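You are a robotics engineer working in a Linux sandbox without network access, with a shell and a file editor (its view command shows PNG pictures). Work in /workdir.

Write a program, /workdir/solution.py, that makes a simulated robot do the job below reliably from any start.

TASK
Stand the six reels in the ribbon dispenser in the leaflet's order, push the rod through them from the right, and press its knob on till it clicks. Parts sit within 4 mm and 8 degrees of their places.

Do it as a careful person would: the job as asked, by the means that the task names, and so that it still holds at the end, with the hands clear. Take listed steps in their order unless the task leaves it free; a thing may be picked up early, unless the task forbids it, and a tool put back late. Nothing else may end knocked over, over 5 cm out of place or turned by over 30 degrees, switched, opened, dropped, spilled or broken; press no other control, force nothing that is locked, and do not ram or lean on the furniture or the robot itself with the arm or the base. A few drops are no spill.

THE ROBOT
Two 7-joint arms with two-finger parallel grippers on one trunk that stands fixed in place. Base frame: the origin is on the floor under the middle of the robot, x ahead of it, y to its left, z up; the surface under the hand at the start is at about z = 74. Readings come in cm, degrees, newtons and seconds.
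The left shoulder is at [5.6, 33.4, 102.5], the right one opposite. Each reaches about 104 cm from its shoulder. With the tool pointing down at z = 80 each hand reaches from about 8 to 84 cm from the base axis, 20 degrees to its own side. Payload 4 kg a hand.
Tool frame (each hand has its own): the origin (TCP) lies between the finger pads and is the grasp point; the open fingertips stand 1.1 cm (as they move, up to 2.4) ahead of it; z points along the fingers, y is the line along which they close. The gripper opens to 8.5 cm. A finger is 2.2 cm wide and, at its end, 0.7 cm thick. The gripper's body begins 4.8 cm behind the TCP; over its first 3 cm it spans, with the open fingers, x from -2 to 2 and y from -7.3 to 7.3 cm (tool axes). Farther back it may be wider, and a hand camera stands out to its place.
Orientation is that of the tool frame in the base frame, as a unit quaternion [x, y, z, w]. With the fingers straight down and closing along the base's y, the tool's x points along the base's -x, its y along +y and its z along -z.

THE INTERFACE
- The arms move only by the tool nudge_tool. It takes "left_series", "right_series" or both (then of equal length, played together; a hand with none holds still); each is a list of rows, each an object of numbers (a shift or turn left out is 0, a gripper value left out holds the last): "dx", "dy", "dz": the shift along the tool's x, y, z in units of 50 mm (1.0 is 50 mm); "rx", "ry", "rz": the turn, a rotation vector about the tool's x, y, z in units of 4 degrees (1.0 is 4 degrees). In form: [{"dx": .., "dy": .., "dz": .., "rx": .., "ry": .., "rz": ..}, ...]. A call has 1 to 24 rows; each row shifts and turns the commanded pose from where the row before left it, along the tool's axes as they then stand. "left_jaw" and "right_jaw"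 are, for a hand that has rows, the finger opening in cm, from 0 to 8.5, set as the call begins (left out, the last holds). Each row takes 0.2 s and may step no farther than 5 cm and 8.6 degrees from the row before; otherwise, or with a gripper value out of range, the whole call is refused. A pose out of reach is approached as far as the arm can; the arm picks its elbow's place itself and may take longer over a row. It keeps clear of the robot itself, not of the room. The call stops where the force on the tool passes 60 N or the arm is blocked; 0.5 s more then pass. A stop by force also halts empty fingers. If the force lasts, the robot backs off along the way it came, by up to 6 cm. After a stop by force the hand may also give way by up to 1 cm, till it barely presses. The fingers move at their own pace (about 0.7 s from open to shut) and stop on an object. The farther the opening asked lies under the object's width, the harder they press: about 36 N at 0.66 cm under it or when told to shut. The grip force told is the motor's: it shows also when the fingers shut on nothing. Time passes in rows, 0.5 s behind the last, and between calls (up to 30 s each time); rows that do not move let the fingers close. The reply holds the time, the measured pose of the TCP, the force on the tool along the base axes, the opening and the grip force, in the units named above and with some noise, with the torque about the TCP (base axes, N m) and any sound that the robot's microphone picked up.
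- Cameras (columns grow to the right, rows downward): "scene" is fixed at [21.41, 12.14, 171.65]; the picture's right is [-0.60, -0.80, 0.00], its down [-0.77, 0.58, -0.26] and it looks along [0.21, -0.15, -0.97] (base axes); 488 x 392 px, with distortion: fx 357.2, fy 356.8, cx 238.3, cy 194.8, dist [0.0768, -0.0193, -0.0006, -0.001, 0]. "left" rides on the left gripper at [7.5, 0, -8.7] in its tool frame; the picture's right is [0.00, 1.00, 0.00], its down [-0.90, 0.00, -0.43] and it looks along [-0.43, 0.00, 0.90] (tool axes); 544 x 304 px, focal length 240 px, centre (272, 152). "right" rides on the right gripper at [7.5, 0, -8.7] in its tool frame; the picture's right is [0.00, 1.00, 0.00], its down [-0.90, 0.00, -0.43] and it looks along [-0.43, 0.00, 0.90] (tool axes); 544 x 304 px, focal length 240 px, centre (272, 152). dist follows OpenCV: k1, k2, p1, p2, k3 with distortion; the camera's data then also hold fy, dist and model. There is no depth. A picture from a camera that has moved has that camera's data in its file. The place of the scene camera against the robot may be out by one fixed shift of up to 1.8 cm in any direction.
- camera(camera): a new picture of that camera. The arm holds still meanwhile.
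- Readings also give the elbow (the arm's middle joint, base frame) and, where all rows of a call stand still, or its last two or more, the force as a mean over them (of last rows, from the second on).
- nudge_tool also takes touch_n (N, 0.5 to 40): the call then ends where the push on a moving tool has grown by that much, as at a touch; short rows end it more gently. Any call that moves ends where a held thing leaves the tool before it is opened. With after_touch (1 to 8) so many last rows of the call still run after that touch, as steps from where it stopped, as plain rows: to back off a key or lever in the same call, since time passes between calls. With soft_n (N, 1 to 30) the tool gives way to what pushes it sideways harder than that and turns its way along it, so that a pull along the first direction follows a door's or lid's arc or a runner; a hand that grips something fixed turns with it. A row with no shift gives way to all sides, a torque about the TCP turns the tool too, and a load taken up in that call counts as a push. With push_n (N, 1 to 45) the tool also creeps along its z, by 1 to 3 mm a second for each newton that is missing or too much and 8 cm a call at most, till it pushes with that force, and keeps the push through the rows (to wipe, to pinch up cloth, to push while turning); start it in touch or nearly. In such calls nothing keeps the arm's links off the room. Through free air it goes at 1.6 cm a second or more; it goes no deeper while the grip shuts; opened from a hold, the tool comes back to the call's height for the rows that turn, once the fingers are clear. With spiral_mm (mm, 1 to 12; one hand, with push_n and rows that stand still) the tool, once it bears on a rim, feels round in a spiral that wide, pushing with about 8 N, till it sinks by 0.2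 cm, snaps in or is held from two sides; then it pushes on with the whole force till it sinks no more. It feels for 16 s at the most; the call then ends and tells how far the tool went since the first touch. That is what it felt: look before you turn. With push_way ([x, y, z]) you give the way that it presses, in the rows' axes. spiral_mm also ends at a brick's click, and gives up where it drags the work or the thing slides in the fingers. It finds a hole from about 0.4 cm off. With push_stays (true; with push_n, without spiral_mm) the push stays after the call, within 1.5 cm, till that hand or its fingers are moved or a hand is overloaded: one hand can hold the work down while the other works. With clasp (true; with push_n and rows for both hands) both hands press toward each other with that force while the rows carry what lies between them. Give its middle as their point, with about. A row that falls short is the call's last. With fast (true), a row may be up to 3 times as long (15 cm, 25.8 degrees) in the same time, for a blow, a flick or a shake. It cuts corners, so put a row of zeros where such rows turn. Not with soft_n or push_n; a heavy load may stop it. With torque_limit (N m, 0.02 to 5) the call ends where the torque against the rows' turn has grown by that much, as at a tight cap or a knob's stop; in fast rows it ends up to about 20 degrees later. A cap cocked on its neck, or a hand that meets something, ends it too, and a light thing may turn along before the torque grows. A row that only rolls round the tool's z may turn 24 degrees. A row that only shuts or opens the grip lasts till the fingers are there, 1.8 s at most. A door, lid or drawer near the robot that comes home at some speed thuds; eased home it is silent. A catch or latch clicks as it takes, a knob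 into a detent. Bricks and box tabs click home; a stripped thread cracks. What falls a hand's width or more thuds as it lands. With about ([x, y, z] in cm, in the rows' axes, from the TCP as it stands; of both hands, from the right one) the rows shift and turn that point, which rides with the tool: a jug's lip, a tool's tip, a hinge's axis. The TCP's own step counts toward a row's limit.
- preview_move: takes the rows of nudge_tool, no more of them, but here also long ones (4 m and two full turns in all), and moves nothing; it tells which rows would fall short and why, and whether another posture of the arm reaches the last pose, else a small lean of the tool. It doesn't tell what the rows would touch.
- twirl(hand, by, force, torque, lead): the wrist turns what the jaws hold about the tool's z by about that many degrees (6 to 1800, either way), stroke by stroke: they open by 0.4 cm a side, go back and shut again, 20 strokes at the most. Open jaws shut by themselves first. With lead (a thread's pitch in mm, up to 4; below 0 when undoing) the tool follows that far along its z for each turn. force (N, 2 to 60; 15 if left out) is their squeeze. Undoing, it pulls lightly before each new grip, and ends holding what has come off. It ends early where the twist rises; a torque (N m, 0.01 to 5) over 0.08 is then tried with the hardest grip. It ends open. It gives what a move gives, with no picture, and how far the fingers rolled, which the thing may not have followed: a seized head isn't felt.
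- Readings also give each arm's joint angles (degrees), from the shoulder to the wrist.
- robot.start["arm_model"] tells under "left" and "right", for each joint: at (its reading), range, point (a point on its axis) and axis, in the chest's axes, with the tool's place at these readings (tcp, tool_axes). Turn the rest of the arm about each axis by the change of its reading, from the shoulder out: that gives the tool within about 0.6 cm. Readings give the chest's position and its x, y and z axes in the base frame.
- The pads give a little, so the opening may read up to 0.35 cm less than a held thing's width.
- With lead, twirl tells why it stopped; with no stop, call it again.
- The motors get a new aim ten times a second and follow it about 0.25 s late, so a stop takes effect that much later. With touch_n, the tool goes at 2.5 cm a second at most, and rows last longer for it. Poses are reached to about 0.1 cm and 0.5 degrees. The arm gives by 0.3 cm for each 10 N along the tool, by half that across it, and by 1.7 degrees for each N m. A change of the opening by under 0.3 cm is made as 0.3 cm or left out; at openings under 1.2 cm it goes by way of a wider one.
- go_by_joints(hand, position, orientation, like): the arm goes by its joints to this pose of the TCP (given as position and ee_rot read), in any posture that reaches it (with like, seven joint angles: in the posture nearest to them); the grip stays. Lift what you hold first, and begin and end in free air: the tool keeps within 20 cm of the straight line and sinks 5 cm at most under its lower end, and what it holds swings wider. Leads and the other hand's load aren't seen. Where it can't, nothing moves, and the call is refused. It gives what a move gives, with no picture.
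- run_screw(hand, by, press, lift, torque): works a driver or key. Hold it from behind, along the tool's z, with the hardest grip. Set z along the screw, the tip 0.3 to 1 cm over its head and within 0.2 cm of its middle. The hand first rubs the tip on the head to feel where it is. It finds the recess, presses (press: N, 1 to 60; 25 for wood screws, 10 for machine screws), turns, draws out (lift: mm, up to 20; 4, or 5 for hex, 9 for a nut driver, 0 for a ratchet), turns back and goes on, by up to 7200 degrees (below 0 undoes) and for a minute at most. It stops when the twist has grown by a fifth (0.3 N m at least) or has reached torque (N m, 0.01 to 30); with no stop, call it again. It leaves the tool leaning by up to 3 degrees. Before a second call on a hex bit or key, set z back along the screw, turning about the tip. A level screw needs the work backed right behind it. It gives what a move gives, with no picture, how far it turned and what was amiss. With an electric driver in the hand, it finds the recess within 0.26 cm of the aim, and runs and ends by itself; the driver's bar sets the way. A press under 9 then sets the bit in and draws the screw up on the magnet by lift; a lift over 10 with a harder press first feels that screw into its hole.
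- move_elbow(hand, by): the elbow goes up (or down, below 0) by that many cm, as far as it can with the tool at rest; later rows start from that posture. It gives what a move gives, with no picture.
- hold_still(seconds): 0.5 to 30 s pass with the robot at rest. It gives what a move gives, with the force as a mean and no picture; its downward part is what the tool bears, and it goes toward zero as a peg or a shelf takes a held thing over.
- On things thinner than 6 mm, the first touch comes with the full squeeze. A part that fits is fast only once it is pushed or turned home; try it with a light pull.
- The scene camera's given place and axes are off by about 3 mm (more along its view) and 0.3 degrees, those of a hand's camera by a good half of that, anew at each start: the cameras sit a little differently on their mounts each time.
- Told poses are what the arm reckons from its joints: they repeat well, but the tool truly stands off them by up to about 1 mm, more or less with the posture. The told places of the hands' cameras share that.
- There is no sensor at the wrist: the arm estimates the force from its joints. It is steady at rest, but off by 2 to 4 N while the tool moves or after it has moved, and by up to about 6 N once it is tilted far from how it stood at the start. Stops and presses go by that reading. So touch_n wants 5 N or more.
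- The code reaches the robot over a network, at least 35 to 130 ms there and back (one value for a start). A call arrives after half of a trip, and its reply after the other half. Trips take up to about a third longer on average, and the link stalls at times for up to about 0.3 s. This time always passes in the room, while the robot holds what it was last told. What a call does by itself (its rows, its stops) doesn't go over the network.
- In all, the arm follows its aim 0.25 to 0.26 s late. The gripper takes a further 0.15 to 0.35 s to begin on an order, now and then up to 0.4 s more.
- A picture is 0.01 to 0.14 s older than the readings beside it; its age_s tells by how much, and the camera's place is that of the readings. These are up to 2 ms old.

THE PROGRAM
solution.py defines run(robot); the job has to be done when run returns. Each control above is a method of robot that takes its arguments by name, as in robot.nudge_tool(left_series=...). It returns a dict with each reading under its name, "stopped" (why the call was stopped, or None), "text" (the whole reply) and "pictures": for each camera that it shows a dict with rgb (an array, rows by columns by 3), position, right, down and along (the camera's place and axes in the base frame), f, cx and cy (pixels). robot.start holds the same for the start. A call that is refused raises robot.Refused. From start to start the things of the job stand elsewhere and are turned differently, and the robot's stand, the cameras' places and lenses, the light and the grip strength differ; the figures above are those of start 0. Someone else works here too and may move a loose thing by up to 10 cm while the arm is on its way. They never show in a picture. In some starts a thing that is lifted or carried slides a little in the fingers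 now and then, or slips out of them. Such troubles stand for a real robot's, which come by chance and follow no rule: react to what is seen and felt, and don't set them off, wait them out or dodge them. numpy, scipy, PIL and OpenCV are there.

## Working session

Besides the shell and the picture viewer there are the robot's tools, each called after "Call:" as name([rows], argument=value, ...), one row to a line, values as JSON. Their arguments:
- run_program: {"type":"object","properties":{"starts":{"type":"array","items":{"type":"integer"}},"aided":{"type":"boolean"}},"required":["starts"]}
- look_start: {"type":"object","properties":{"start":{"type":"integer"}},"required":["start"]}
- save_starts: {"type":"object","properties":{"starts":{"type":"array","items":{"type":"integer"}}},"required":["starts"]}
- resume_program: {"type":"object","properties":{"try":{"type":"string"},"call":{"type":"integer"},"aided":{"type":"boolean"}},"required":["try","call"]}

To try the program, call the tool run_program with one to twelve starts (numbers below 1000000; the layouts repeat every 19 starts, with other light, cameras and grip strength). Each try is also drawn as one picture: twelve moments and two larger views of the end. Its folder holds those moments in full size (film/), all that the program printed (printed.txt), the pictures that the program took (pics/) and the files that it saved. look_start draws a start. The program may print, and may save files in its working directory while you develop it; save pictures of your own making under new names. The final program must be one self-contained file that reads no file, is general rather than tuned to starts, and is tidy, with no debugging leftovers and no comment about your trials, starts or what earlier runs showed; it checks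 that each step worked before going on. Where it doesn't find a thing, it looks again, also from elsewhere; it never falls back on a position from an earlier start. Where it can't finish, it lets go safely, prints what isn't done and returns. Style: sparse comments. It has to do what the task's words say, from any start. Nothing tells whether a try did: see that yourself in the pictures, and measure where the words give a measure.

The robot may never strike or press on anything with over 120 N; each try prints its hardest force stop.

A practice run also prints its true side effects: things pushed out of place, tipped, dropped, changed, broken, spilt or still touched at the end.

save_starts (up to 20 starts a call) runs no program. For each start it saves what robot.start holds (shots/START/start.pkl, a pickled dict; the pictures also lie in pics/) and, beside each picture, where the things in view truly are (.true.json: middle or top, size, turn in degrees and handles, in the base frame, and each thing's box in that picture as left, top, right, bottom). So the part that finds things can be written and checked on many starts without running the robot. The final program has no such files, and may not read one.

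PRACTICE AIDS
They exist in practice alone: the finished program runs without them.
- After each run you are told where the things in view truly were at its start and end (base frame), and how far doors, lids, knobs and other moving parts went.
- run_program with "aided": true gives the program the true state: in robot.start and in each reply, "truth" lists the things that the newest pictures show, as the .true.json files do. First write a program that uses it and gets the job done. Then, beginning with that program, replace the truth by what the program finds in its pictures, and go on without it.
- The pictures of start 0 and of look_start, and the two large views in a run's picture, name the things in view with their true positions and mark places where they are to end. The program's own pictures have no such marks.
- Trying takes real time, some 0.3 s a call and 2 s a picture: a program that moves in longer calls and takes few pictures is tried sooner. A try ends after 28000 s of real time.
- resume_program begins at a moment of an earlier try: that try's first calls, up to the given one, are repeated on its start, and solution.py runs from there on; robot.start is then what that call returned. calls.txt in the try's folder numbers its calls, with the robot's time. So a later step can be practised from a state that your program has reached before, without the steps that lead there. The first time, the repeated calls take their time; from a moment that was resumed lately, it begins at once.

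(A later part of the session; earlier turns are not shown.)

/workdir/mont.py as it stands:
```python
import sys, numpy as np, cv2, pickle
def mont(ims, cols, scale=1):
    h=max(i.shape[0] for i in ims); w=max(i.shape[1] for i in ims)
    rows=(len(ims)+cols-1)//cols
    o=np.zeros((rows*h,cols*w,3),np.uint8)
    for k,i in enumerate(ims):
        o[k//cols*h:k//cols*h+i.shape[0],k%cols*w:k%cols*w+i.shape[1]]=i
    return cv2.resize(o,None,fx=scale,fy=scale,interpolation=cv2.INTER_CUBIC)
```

```bash
cd /workdir; head -18 runs/003_start1/printed.txt; python3 -c "
from mont import *
import glob
fs=sorted(glob.glob('runs/003_start1/pics/*right.png'))[1:]
print(fs)
ims=[cv2.imread(f) for f in fs]
cv2.imwrite('pics/m1.png',mont(ims,3,1.1))
"
```

```text
right at [54.72 -5.62 87.25] err [-0.01 -0.02  0.  ] rot [0.14 0.07 0.09] F [-1.0, 0.0, -0.1] open 8.53 0.1 j7 148.6 []
right at [54.74 -5.64 87.3 ] err None rot None F [-1.1, -0.3, 0.4] open 8.53 0.0 j7 148.6 []
right at [54.77 -5.63 87.28] err None rot None F [-1.1, -0.3, 0.5] open 8.53 0.0 j7 148.6 []
right at [54.76 -5.63 87.27] err None rot None F [-1.1, -0.3, 0.5] open 8.53 0.1 j7 148.6 []
right at [54.77 -5.51 87.3 ] err None rot None F [-0.5, -0.3, 0.2] open 8.53 0.1 j7 148.5 []
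right at [54.78 -5.52 87.28] err None rot None F [-0.5, -0.3, 0.1] open 8.53 0.1 j7 148.5 []
right at [54.78 -5.42 87.29] err None rot None F [-0.7, -0.9, 0.4] open 8.53 0.1 j7 148.5 []
right at [53.94 -5.1  88.  ] err [-0.06 -0.1   0.  ] rot [ 0.05 -0.04  0.22] F [-0.1, 0.1, -0.2] open 8.53 0.1 j7 147.6 []
right at [54.08 -4.95 88.04] err [0.08 0.05 0.04] rot [-0.19 -0.04 -0.31] F [0.3, 0.1, -0.7] open 8.53 0.0 j7 147.1 []
right at [53.97 -4.99 88.  ] err [-0.03  0.01  0.  ] rot [-0.19 -0.04 -0.31] F [0.6, 0.1, 0.3] open 8.53 0.2 j7 147.1 []
right at [47.86 -5.6  87.93] err [-0.05  0.   -0.01] rot [0.32 0.02 0.26] F [-0.5, -0.4, 0.7] open 8.53 0.0 j7 124.6 []
right at [51.63 -5.35 89.52] err [ 0.03  0.05 -0.07] rot [-0.18  0.26  0.04] F [-1.2, -0.4, 0.4] open 8.53 0.1 j7 104.9 []
right at [51.83 -7.53 89.44] err [ 0.03 -0.07 -0.01] rot [ 0.2  -0.13 -0.19] F [-0.5, 1.0, 1.2] open 8.53 0.1 j7 81.2 []
right at [51.68  8.24 86.51] err [-0.12 -0.01  0.01] rot [-0.3  -0.07  0.09] F [0.9, 0.2, 0.1] open 8.53 0.2 j7 44.6 []
right at [52.01 -5.46 89.53] err [ 0.01 -0.06 -0.06] rot [0.45 0.   0.02] F [-0.8, 1.8, 2.2] open 8.53 0.1 j7 25.2 []
right at [52.07 -5.56 89.61] err [-0.01  0.04  0.02] rot [-0.24  0.13  0.09] F [0.1, 0.0, 1.2] open 8.53 0.1 j7 -21.1 []
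right at [53.44 -5.59 87.62] err [0.09 0.01 0.07] rot [ 0.11 -0.11  0.23] F [-1.1, -0.7, 1.2] open 8.53 0.1 j7 -16.7 []
right at [51.99 -5.79 89.52] err [-0.01  0.01 -0.07] rot [ 0.08  0.02 -0.35] F [-1.1, 0.0, -0.7] open 8.53 0.1 j7 -63.1 []
['runs/003_start1/pics/002_right.png', 'runs/003_start1/pics/014_right.png', 'runs/003_start1/pics/017_right.png', 'runs/003_start1/pics/019_right.png', 'runs/003_start1/pics/021_right.png', 'runs/003_start1/pics/024_right.png', 'runs/003_start1/pics/026_right.png', 'runs/003_start1/pics/028_right.png', 'runs/003_start1/pics/031_right.png', 'runs/003_start1/pics/033_right.png', 'runs/003_start1/pics/035_right.png', 'runs/003_start1/pics/037_right.png', 'runs/003_start1/pics/044_right.png', 'runs/003_start1/pics/046_right.png', 'runs/003_start1/pics/061_right.png']
```

View /workdir/pics/m1.png

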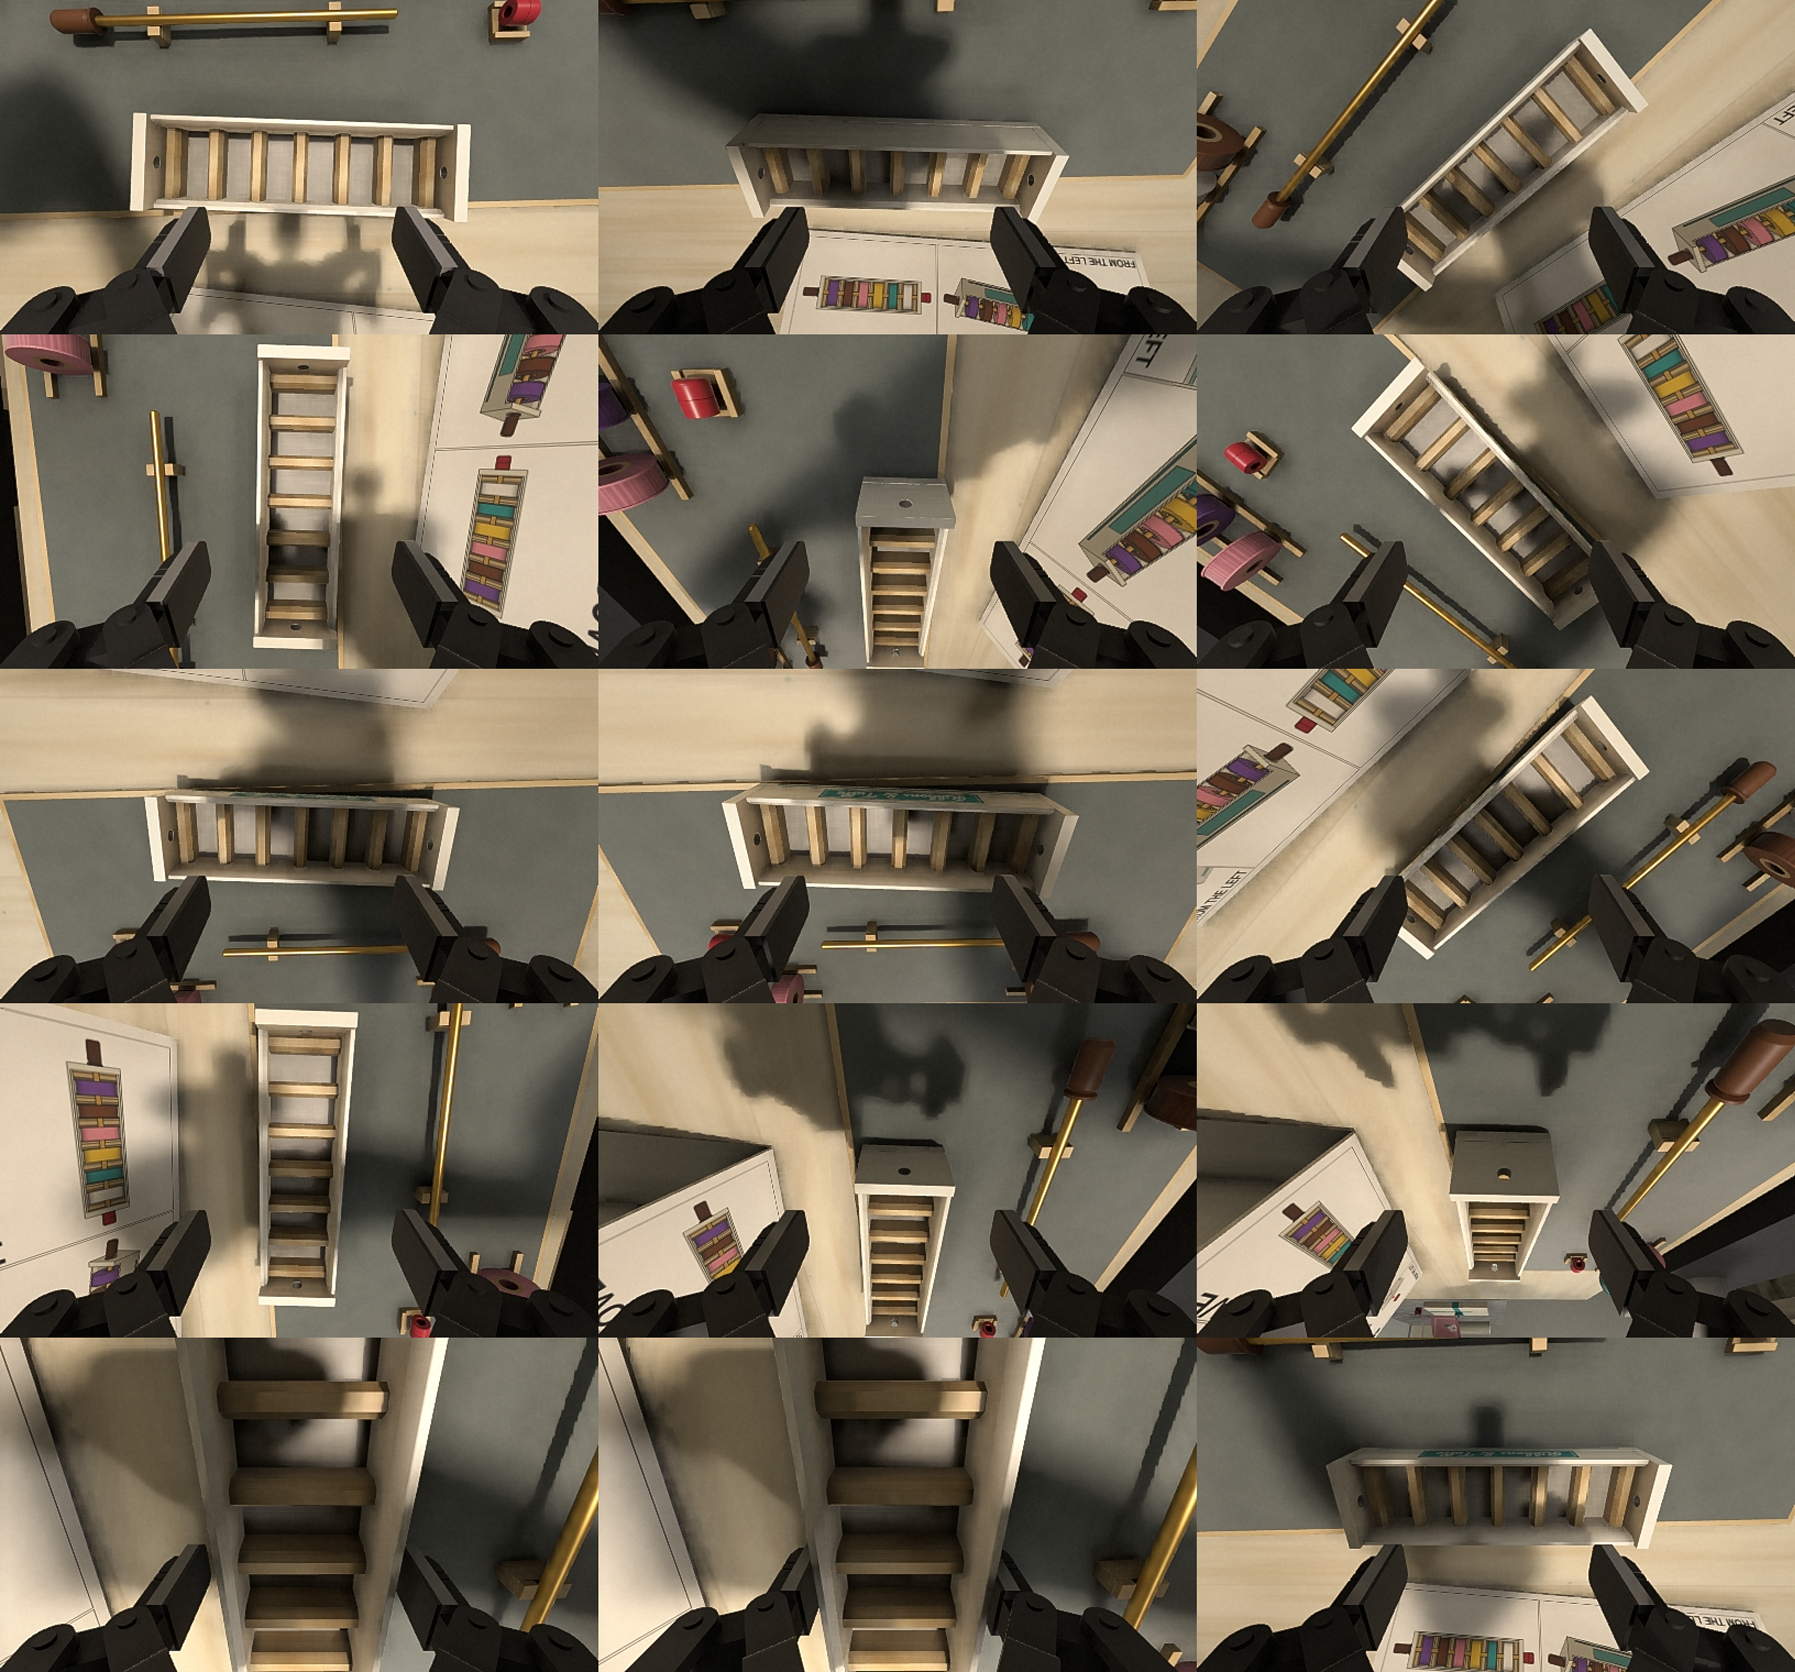

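```bash
cd /workdir; cat > zoom.py <<'E'
import cv2, numpy as np, json
def load(f):
    f=f[:-4] if f.endswith('.png') else f
    c=json.load(open(f+'.json')); c={k:(np.array(v) if isinstance(v,list) else v) for k,v in c.items()}
    c['rgb']=cv2.imread(f+'.png')[:,:,::-1].copy(); return c
def zoom(f,x0,y0,x1,y1,s=6,gamma=0.7,grid=10):
    im=cv2.imread(f) if isinstance(f,str) else f
    c=im[y0:y1,x0:x1].astype(np.float32)/255
    c=(cv2.resize(c,None,fx=s,fy=s,interpolation=cv2.INTER_CUBIC).clip(0,1)**gamma*255).astype(np.uint8)
    if grid:
      for x in range((x0+grid-1)//grid*grid,x1,grid):
        X=int((x-x0+.5)*s); cv2.line(c,(X,0),(X,8),(0,255,0),1); cv2.putText(c,str(x),(X-10,20),0,.35,(0,255,0))
      for y in range((y0+grid-1)//grid*grid,y1,grid):
        Y=int((y-y0+.5)*s); cv2.line(c,(0,Y),(8,Y),(0,255,0),1); cv2.putText(c,str(y),(10,Y+4),0,.35,(0,255,0))
    return c
E
python3 -c "
from zoom import *
from mont import mont
a=zoom('runs/002_start1/pics/005_right.png',100,85,250,205,6)
b=zoom('runs/002_start1/pics/008_right.png',80,90,230,210,6)
c=zoom('runs/003_start1/pics/037_right.png',200,100,350,220,6)
d=zoom('runs/003_start1/pics/021_right.png',200,120,350,240,6)
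cv2.imwrite('pics/m1.png',mont([a,b,c,d],2))
"
```

```text
(no output)
```

View /workdir/pics/m1.png

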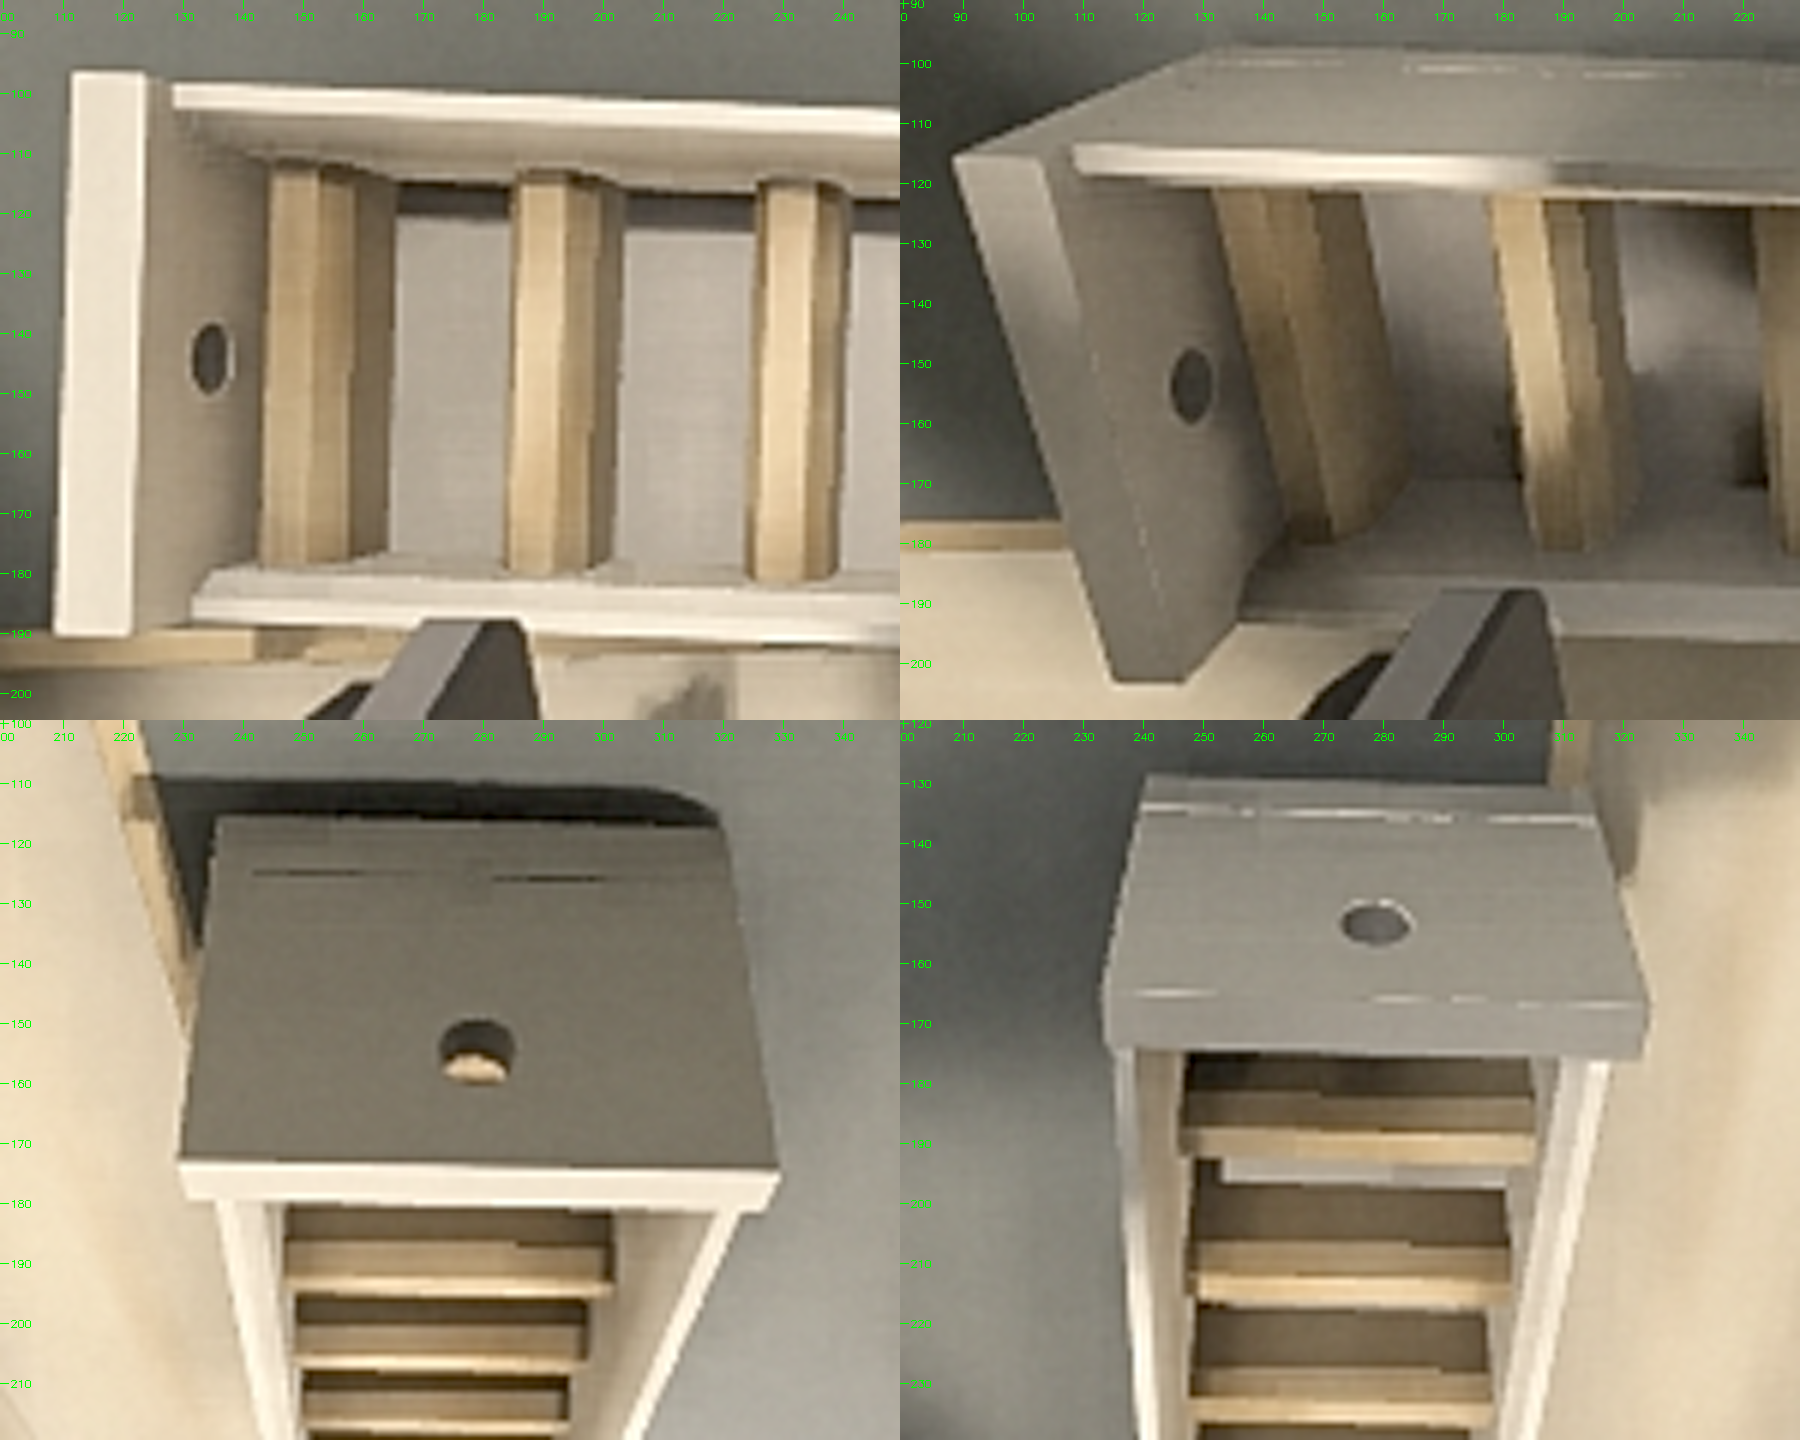

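```bash
cd /workdir; cat > meas.py <<'E'
import glob, numpy as np, cv2
from zoom import *
from mont import mont
from scipy.optimize import least_squares
from scipy.ndimage import map_coordinates, gaussian_filter
from scipy.spatial.transform import Rotation as Rot
def rz(a): return Rot.from_euler('z',a,degrees=True).as_matrix()
def camRt(c,cal):
    R=np.stack([c['right'],c['down'],c['along']],1); 
    return R@Rot.from_rotvec(np.radians(cal[3:])).as_matrix(), c['position']+R@cal[:3]
def proj(c,cal,P):
    R,t=camRt(c,cal); q=(P-t)@R
    return q[:,:2]/q[:,2:]*c['f']+[c['cx']-.5,c['cy']-.5]
P0=dict(L=11.7,W=3.4,z0=74.6,H=80.1,Li=10.8,Hs=79.4,Wt=3.1,Wi=2.85,Hc=78.8,pitch=3.2,dw=0.5,dz=77.0,dr=77.5,dl=2.6,hz=78.3,hr=0.48,fl=75.5)
def model(p):
    g=type('g',(),p); S=[]
    def seg(a,b,n,tag): 
        t=(np.arange(n)+.5)[:,None]/n; a=np.array(a);b=np.array(b)
        S.append((a+(b-a)*t,np.tile((b-a)/np.linalg.norm(b-a),(n,1)),[tag]*n))
    for s in(1,-1):
        seg([-g.W,s*g.L,g.H],[g.W,s*g.L,g.H],10,'eo'); seg([-g.W,s*g.Li,g.H],[g.W,s*g.Li,g.H],10,'ei')
        seg([-g.W,s*g.L,g.z0],[g.W,s*g.L,g.z0],10,'eb')
        seg([s*g.W,-g.Li,g.Hs],[s*g.W,g.Li,g.Hs],24,'so'); seg([s*g.Wt,-g.Li,g.Hs],[s*g.Wt,g.Li,g.Hs],24,'st')
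        seg([s*g.Wi,-g.Li,g.Hc],[s*g.Wi,g.Li,g.Hc],24,'sc');seg([s*g.Wi,-g.Li,g.fl],[s*g.Wi,g.Li,g.fl],24,'sf')
        seg([s*g.W,-g.L,g.z0],[s*g.W,g.L,g.z0],24,'sb')
        for r in(1,-1):
            seg([r*g.W,s*g.Li,g.H],[r*g.W,s*g.L,g.H],2,'es'); seg([r*g.W,s*g.L,g.z0],[r*g.W,s*g.L,g.H],6,'ev')
        for y in (g.L,g.Li):
            a=np.arange(12)/12*2*np.pi
            S.append((np.stack([g.hr*np.cos(a),0*a+s*y,g.hz+g.hr*np.sin(a)],1),np.stack([-np.sin(a),0*a,np.cos(a)],1),['h']*12))
    for k in range(-3,4):
        y=k*g.pitch
        seg([-2.2,y,g.dr],[2.2,y,g.dr],4,'dr')
        for s in(1,-1):
            seg([-2.2,y+s*g.dw,g.dz],[2.2,y+s*g.dw,g.dz],4,'dz'); seg([-2.2,y+s*g.dw,g.fl],[2.2,y+s*g.dw,g.fl],4,'df')
    boxes=[([-g.W,g.Li,g.z0],[g.W,g.L,g.H]),([-g.W,-g.L,g.z0],[g.W,-g.Li,g.H]),([g.Wt,-g.L,g.z0],[g.W,g.L,g.Hs]),([-g.W,-g.L,g.z0],[-g.Wt,g.L,g.Hs]),([g.Wi,-g.L,g.z0],[g.W,g.L,g.Hc]),([-g.W,-g.L,g.z0],[-g.Wi,g.L,g.Hc]),([-g.W,-g.L,g.z0],[g.W,g.L,g.fl])]+[([-g.dl,k*g.pitch-g.dw,g.z0],[g.dl,k*g.pitch+g.dw,g.dz]) for k in range(-3,4)]
    return np.vstack([s[0] for s in S]),np.vstack([s[1] for s in S]),np.array(sum([s[2] for s in S],[])),np.array(boxes)
def visible(P,e,boxes):
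    d=(e-P)[:,None]; lo=(boxes[:,0]+.02-P[:,None])/d; hi=(boxes[:,1]-.02-P[:,None])/d
    a=np.minimum(lo,hi).max(2); b=np.maximum(lo,hi).min(2)
    return ~((a<b)&(b>0)).any(1)
fm=np.zeros((304,544),np.uint8)
for s in (0,1):
    pl=np.array([[160,183],[194,183],[196,222],[170,275],[170,304],[0,304],[0,275],[50,252],[100,248]])
    if s: pl[:,0]=543-pl[:,0]
    cv2.fillPoly(fm,[pl],1)
fm=cv2.dilate(fm,np.ones((7,7)))
def search(c,uv,n,r):
    if 'lab' not in c: c['lab']=gaussian_filter(cv2.cvtColor(c['rgb'].astype(np.float32)/255,cv2.COLOR_RGB2Lab),(.6,.6,0))
    s=np.arange(-r-.5,r+.51,.25); t=np.stack([-n[:,1],n[:,0]],1)
    pr=0
    for o in(-1,0,1):
        q=uv[:,None]+n[:,None]*s[:,None]+o*t[:,None]
        pr=pr+np.stack([map_coordinates(c['lab'][...,k],[q[...,1],q[...,0]],order=1,mode='nearest') for k in range(3)],-1)/3
    g=np.linalg.norm(pr[:,4:]-pr[:,:-4],axis=2); s=s[2:-2]
    i=g.argmax(1); ok=(i>0)&(i<len(s)-1); i=i.clip(1,len(s)-2); k=np.arange(len(i))
    a,b,d=g[k,i-1],g[k,i],g[k,i+1]
    return s[i]+.25*.5*(a-d)/np.minimum(a-2*b+d,-1e-6), ok*b
if __name__=='__main__':
    fs=sorted(glob.glob('runs/003_start1/pics/*right.png'))[1:13]
    C=[load(f) for f in fs]; keys=[k for k in P0 if k not in('z0','dl','L')]
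    x=np.r_[51.8,-5.6,-2,0,np.zeros(6),[P0[k] for k in keys],np.zeros(3*len(C))]; nk=len(keys)
    def un(x): return x[:4],x[4:10],{**P0,**dict(zip(keys,x[10:10+nk]))},x[10+nk:].reshape(-1,3)
    for r in (4,4,3,3,2,2,1.5,1.5,1.5):
        ps,cal,p,off=un(x); P,T,tag,bx=model(p); R=rz(ps[2]); t=np.r_[ps[:2],0]; obs=[]
        for c,o in zip(C,off):
            uv=proj(c,cal,P@R.T+t+o); d=proj(c,cal,(P+.01*T)@R.T+t+o)-uv; d/=np.linalg.norm(d,axis=1)[:,None]; n=np.stack([-d[:,1],d[:,0]],1)
            v=visible(P,(camRt(c,cal)[1]-t)@R,bx)&(uv>4).all(1)&(uv<[539,299]).all(1)
            v[v]&=fm[uv[v,1].astype(int),uv[v,0].astype(int)]==0
            s,g=search(c,uv,n,r); v&=g>2
            obs.append((v,(uv+n*s[:,None])[v],n[v]))
        def res(x):
            ps,cal,p,off=un(x); P=model(p)[0]@rz(ps[2]).T+np.r_[ps[:2],0]
            return np.concatenate([((proj(c,cal,P[v]+o)-q)*n).sum(1) for c,o,(v,q,n) in zip(C,off,obs)]+[off.ravel()*10,[ps[3]],cal[:3]*2,cal[3:]*2])
        s=least_squares(res,x,loss='soft_l1',f_scale=.3,max_nfev=8); x=s.x
        print(r,len(s.fun),np.median(abs(s.fun)).round(3))
    ps,cal,p,off=un(x); print(ps,cal.round(3),{k:round(float(v),3) for k,v in p.items()},off.round(3))
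    P,T,tag,bx=model(p); R=rz(ps[2]); t=np.r_[ps[:2],0]; ims=[]
    tg=np.concatenate([tag[o[0]] for o in obs]); 
    for k in np.unique(tg): print(k,(tg==k).sum(),np.median(abs(s.fun[:len(tg)][tg==k])).round(2),end='; ')
    for c,o,ob in zip(C,off,obs):
        im=cv2.resize(c['rgb'][:,:,::-1],None,fx=3,fy=3,interpolation=cv2.INTER_CUBIC)
        for q in proj(c,cal,P[ob[0]]@R.T+t+o): cv2.circle(im,tuple(((q+.5)*3*16).astype(int)),24,(0,0,255),-1,cv2.LINE_AA,4)
        ims.append(im[200:700,300:1330])
    cv2.imwrite('pics/m1.png',mont([ims[i] for i in (0,3,7,11)],2,.9))
E
python3 meas.py
```

```text
4 3456 0.782
4 3655 0.702
3 3534 0.577
3 3607 0.587
2 3343 0.415
2 3347 0.391
1.5 3141 0.324
1.5 3104 0.292
1.5 3164 0.29
[ 5.17297132e+01 -5.60124766e+00 -1.88597789e+00 -8.80669319e-20] [-0.094  0.143 -0.107  0.369 -0.029 -0.064] {'L': 11.7, 'W': 3.258, 'z0': 74.6, 'H': 79.96, 'Li': 10.794, 'Hs': 79.761, 'Wt': 3.252, 'Wi': 2.842, 'Hc': 78.657, 'pitch': 3.292, 'dw': 0.603, 'dz': 76.457, 'dr': 77.693, 'dl': 2.6, 'hz': 78.42, 'hr': 0.416, 'fl': 76.441} [[ 0.032  0.018  0.057]
 [ 0.046 -0.007  0.056]
 [-0.06   0.044 -0.105]
 [-0.029 -0.006  0.071]
 [-0.031 -0.176 -0.139]
 [-0.015  0.01  -0.053]
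 [ 0.062  0.     0.072]
 [ 0.141 -0.038  0.054]
 [-0.034 -0.041 -0.085]
 [ 0.003 -0.004  0.015]
 [ 0.024  0.015  0.019]
 [-0.026  0.351 -0.162]]
df 387 0.36; dr 155 0.5; dz 386 0.38; eb 30 0.26; ei 188 0.18; eo 189 0.16; es 37 0.95; ev 30 0.85; h 231 0.33; sc 371 0.37; sf 169 0.49; so 475 0.23; st 473 0.23; 
```

View /workdir/pics/m1.png

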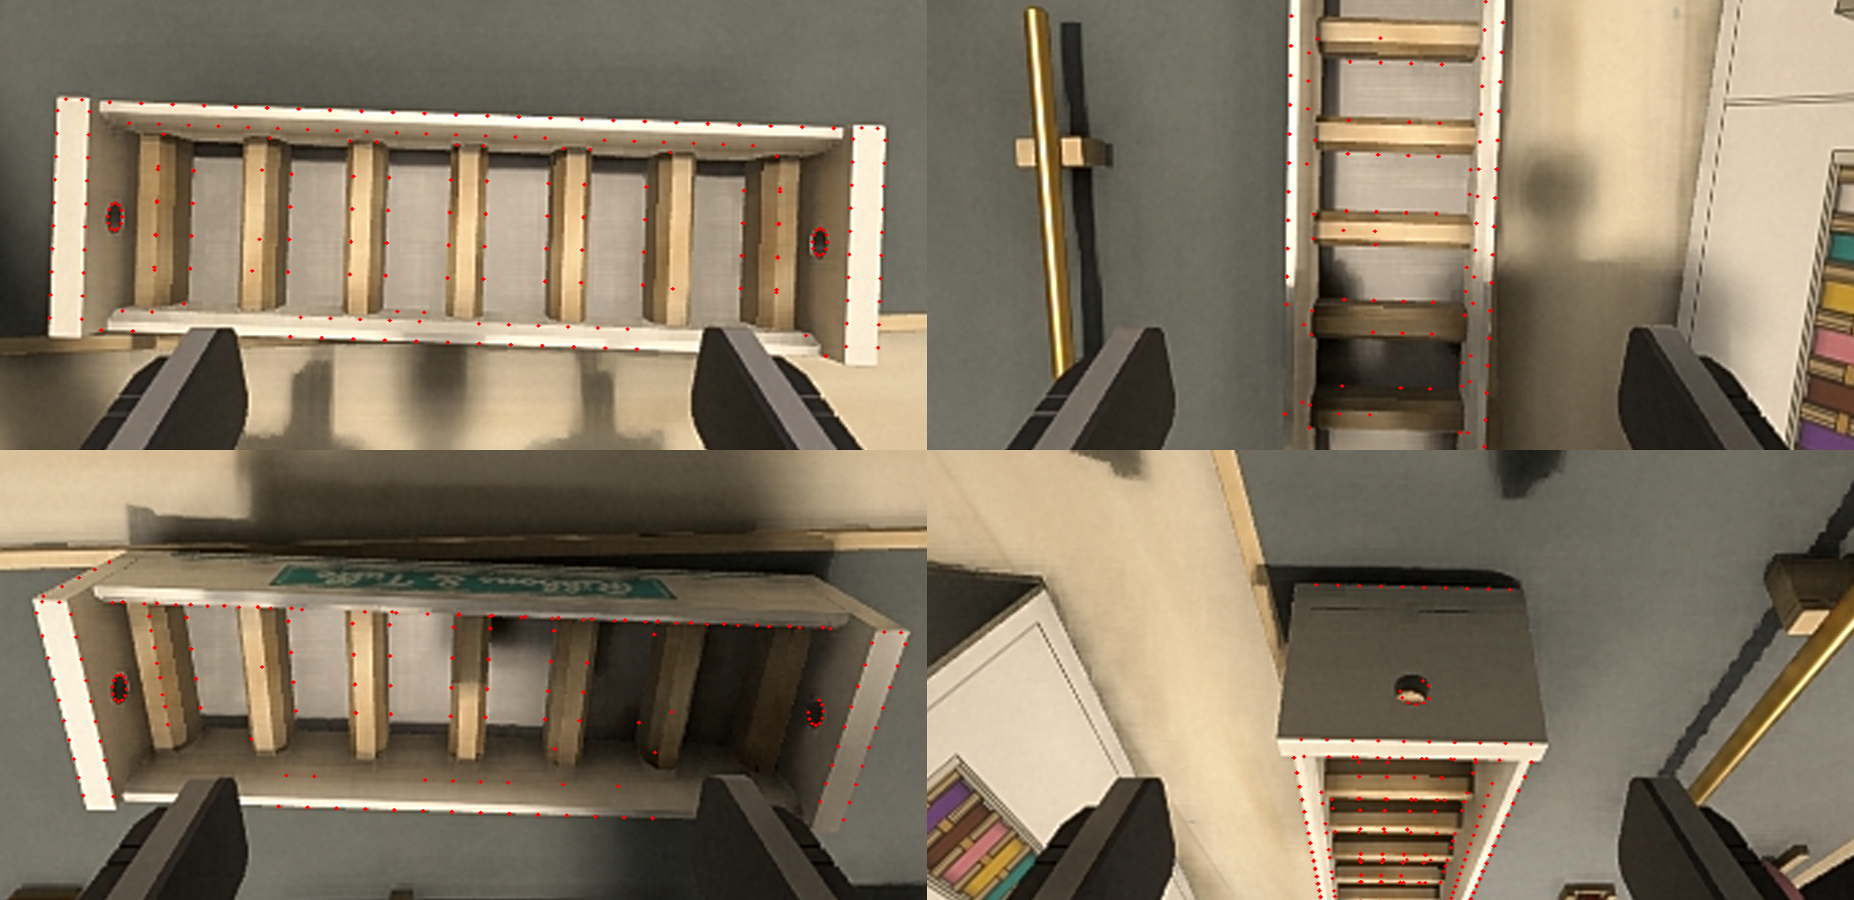

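```bash
cd /workdir; python3 - <<'E'
s=open('meas.py').read()
s=s.replace("Hs=79.4,Wt=3.1,Wi=2.85,Hc=78.8,pitch=3.2,dw=0.5,dz=77.0,dr=77.5,dl=2.6,hz=78.3,hr=0.48,fl=75.5","Hs=79.55,Wt=3.1,Wi=2.8,Hc=78.9,pitch=3.28,dw=0.53,dz=77.2,dr=77.7,dl=2.6,hz=78.45,hr=0.48,fl=75.6,Ws=3.4")
s=s.replace("seg([s*g.W,-g.Li,g.Hs],[s*g.W,g.Li,g.Hs]","seg([s*g.Ws,-g.Li,g.Hs],[s*g.Ws,g.Li,g.Hs]").replace("[g.W,g.L,g.Hs]","[g.Ws,g.L,g.Hs]").replace("([-g.W,-g.L,g.z0],[-g.Wt","([-g.Ws,-g.L,g.z0],[-g.Wt")
s=s.replace("('z0','dl','L')","('z0','dl','L','W','H')")
s=s.replace("x=np.r_[51.8,-5.6,-2,0,np.zeros(6)","x=np.r_[51.75,-5.6,-1.9,0,[-.05,.14,-.1,.1,0,-.05]")
s=s.replace("for r in (4,4,3,3,2,2,1.5,1.5,1.5):","for it,r in enumerate((3,3,2.5,2,2,2,1.5,1.5,1.5,1.5,1.25,1.25)):")
s=s.replace("v&=g>2\n","v&=g>2\n            if it<4: v&=np.isin(tag,['eo','ei','es','ev','eb'])\n")
s=s.replace("ims.append(im[200:700,300:1330])","ims.append(im[200:700,300:1330]); cv2.imwrite(f'/tmp/v{len(ims)-1}.png',im)")
open('meas.py','w').write(s)
E
python3 meas.py
```

```text
3 610 0.462
3 618 0.199
2.5 614 0.147
2 112 0.14
2 109 0.149
2 109 0.149
1.5 107 0.147
1.5 107 0.147
1.5 107 0.147
1.5 107 0.147
1.25 105 0.141
1.25 105 0.141
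[ 5.18109352e+01 -5.61226225e+00 -1.82533753e+00  2.26225143e-12] [-0.117  0.159 -0.301  0.188  0.015  0.052] {'L': 11.7, 'W': 3.4, 'z0': 74.6, 'H': 80.1, 'Li': 10.8, 'Hs': 95.719, 'Wt': 289.042, 'Wi': 278.182, 'Hc': 752.207, 'pitch': -504.14, 'dw': 1006.701, 'dz': -27.544, 'dr': 891.731, 'dl': 2.6, 'hz': 495.447, 'hr': 418.915, 'fl': 323.617, 'Ws': 439.654} [[-0.005 -0.008 -0.001]
 [ 0.051  0.     0.001]
 [ 0.    -0.    -0.006]
 [ 0.101  0.005 -0.003]
 [ 0.001  0.     0.033]
 [-0.     0.012 -0.043]
 [ 0.     0.    -0.006]
 [-0.019  0.012  0.   ]
 [-0.     0.    -0.   ]
 [ 0.    -0.     0.   ]
 [ 0.007 -0.004  0.051]
 [-0.007 -0.113  0.071]]
eb 1 0.85; eo 26 0.22; ev 35 0.2; 
```

View /workdir/pics/m1.png

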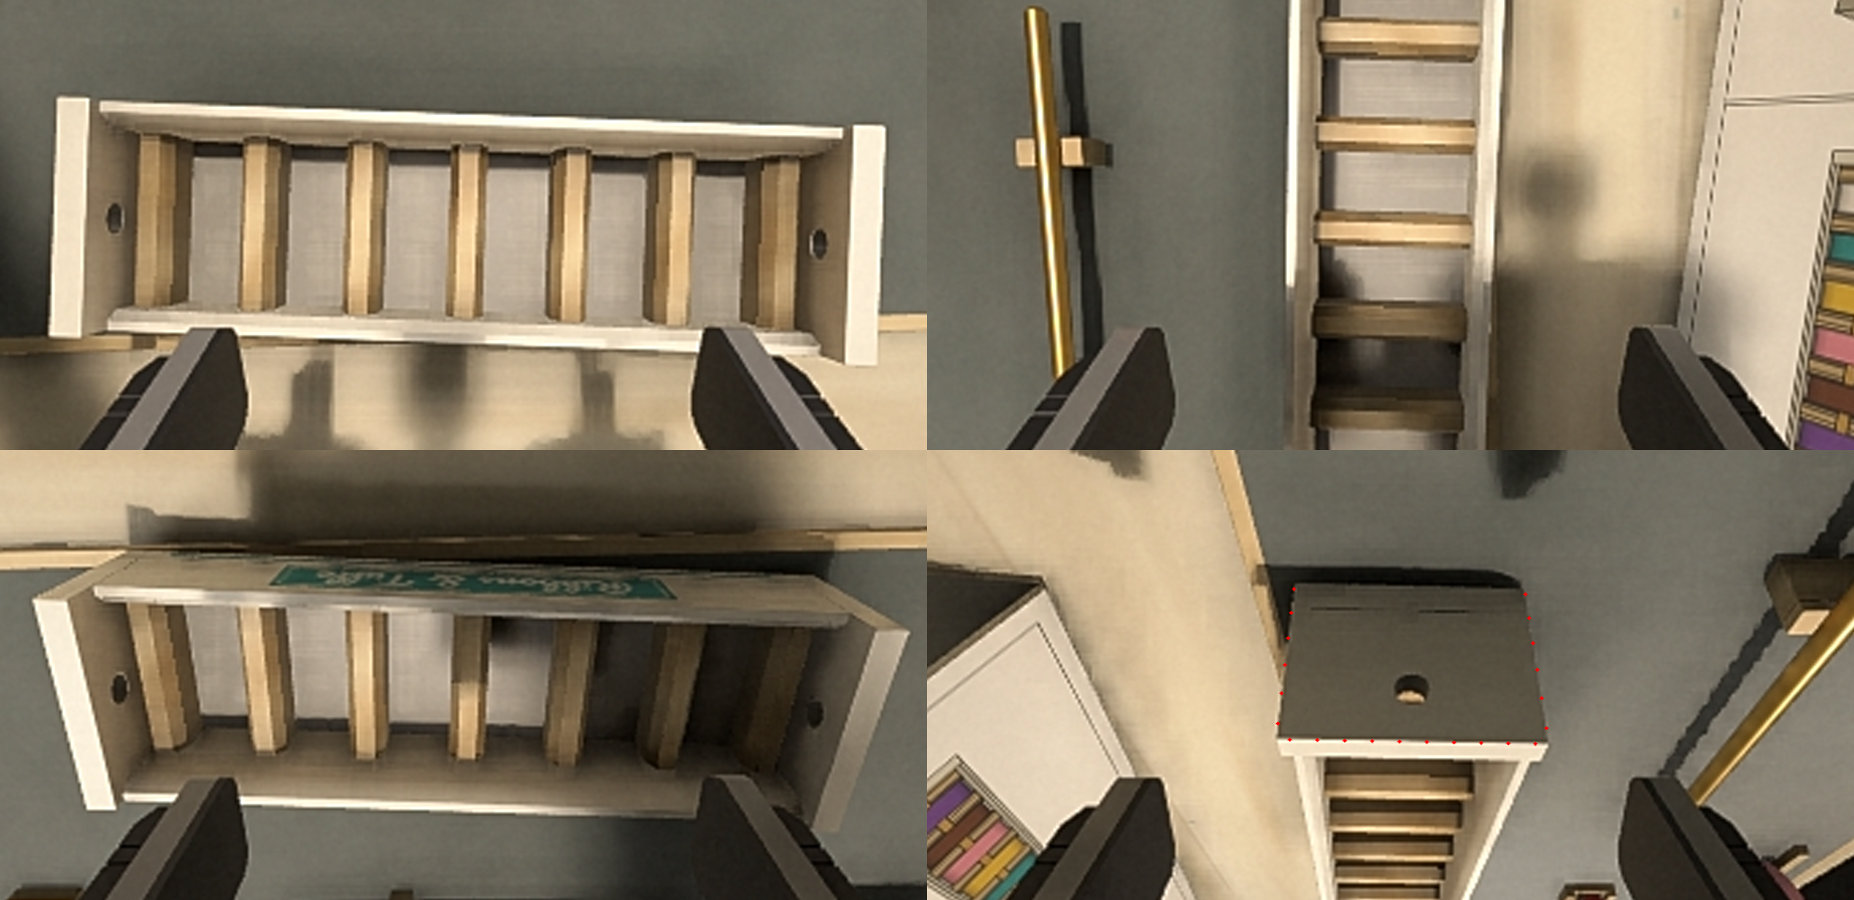

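```bash
cd /workdir; sed -i 's/\[off.ravel()\*10,\[ps\[3\]\]/[(x[10:10+nk]-[P0[k] for k in keys])*1,off.ravel()*10,[ps[3]]/' meas.py; python3 meas.py
```

```text
3 623 0.142
3 624 0.143
2.5 628 0.147
2 624 0.145
2 3039 0.374
2 3077 0.387
1.5 2942 0.31
1.5 2956 0.303
1.5 2970 0.296
1.5 2968 0.297
1.25 2885 0.276
1.25 2879 0.273
[ 5.17945966e+01 -5.58575639e+00 -2.18827183e+00  1.70539122e-18] [-0.086  0.275 -0.213  0.707 -0.072  0.243] {'L': 11.7, 'W': 3.4, 'z0': 74.6, 'H': 80.1, 'Li': 10.805, 'Hs': 79.559, 'Wt': 3.079, 'Wi': 2.811, 'Hc': 78.957, 'pitch': 3.296, 'dw': 0.594, 'dz': 77.152, 'dr': 77.787, 'dl': 2.6, 'hz': 78.56, 'hr': 0.414, 'fl': 75.779, 'Ws': 3.374} [[ 0.012 -0.009 -0.013]
 [-0.003 -0.016  0.001]
 [ 0.028 -0.001  0.   ]
 [-0.084 -0.002 -0.025]
 [-0.035  0.055  0.09 ]
 [ 0.013 -0.031  0.06 ]
 [ 0.023 -0.011  0.037]
 [ 0.006 -0.056  0.008]
 [ 0.044  0.042  0.192]
 [-0.038 -0.049 -0.062]
 [ 0.014  0.092 -0.154]
 [-0.059  0.429 -0.297]]
df 108 0.68; dr 155 0.36; dz 307 0.42; eb 25 0.33; ei 183 0.21; eo 191 0.17; es 67 0.3; ev 76 0.27; h 230 0.27; sb 124 0.27; sc 319 0.31; sf 195 0.29; so 412 0.25; st 431 0.26; 
```

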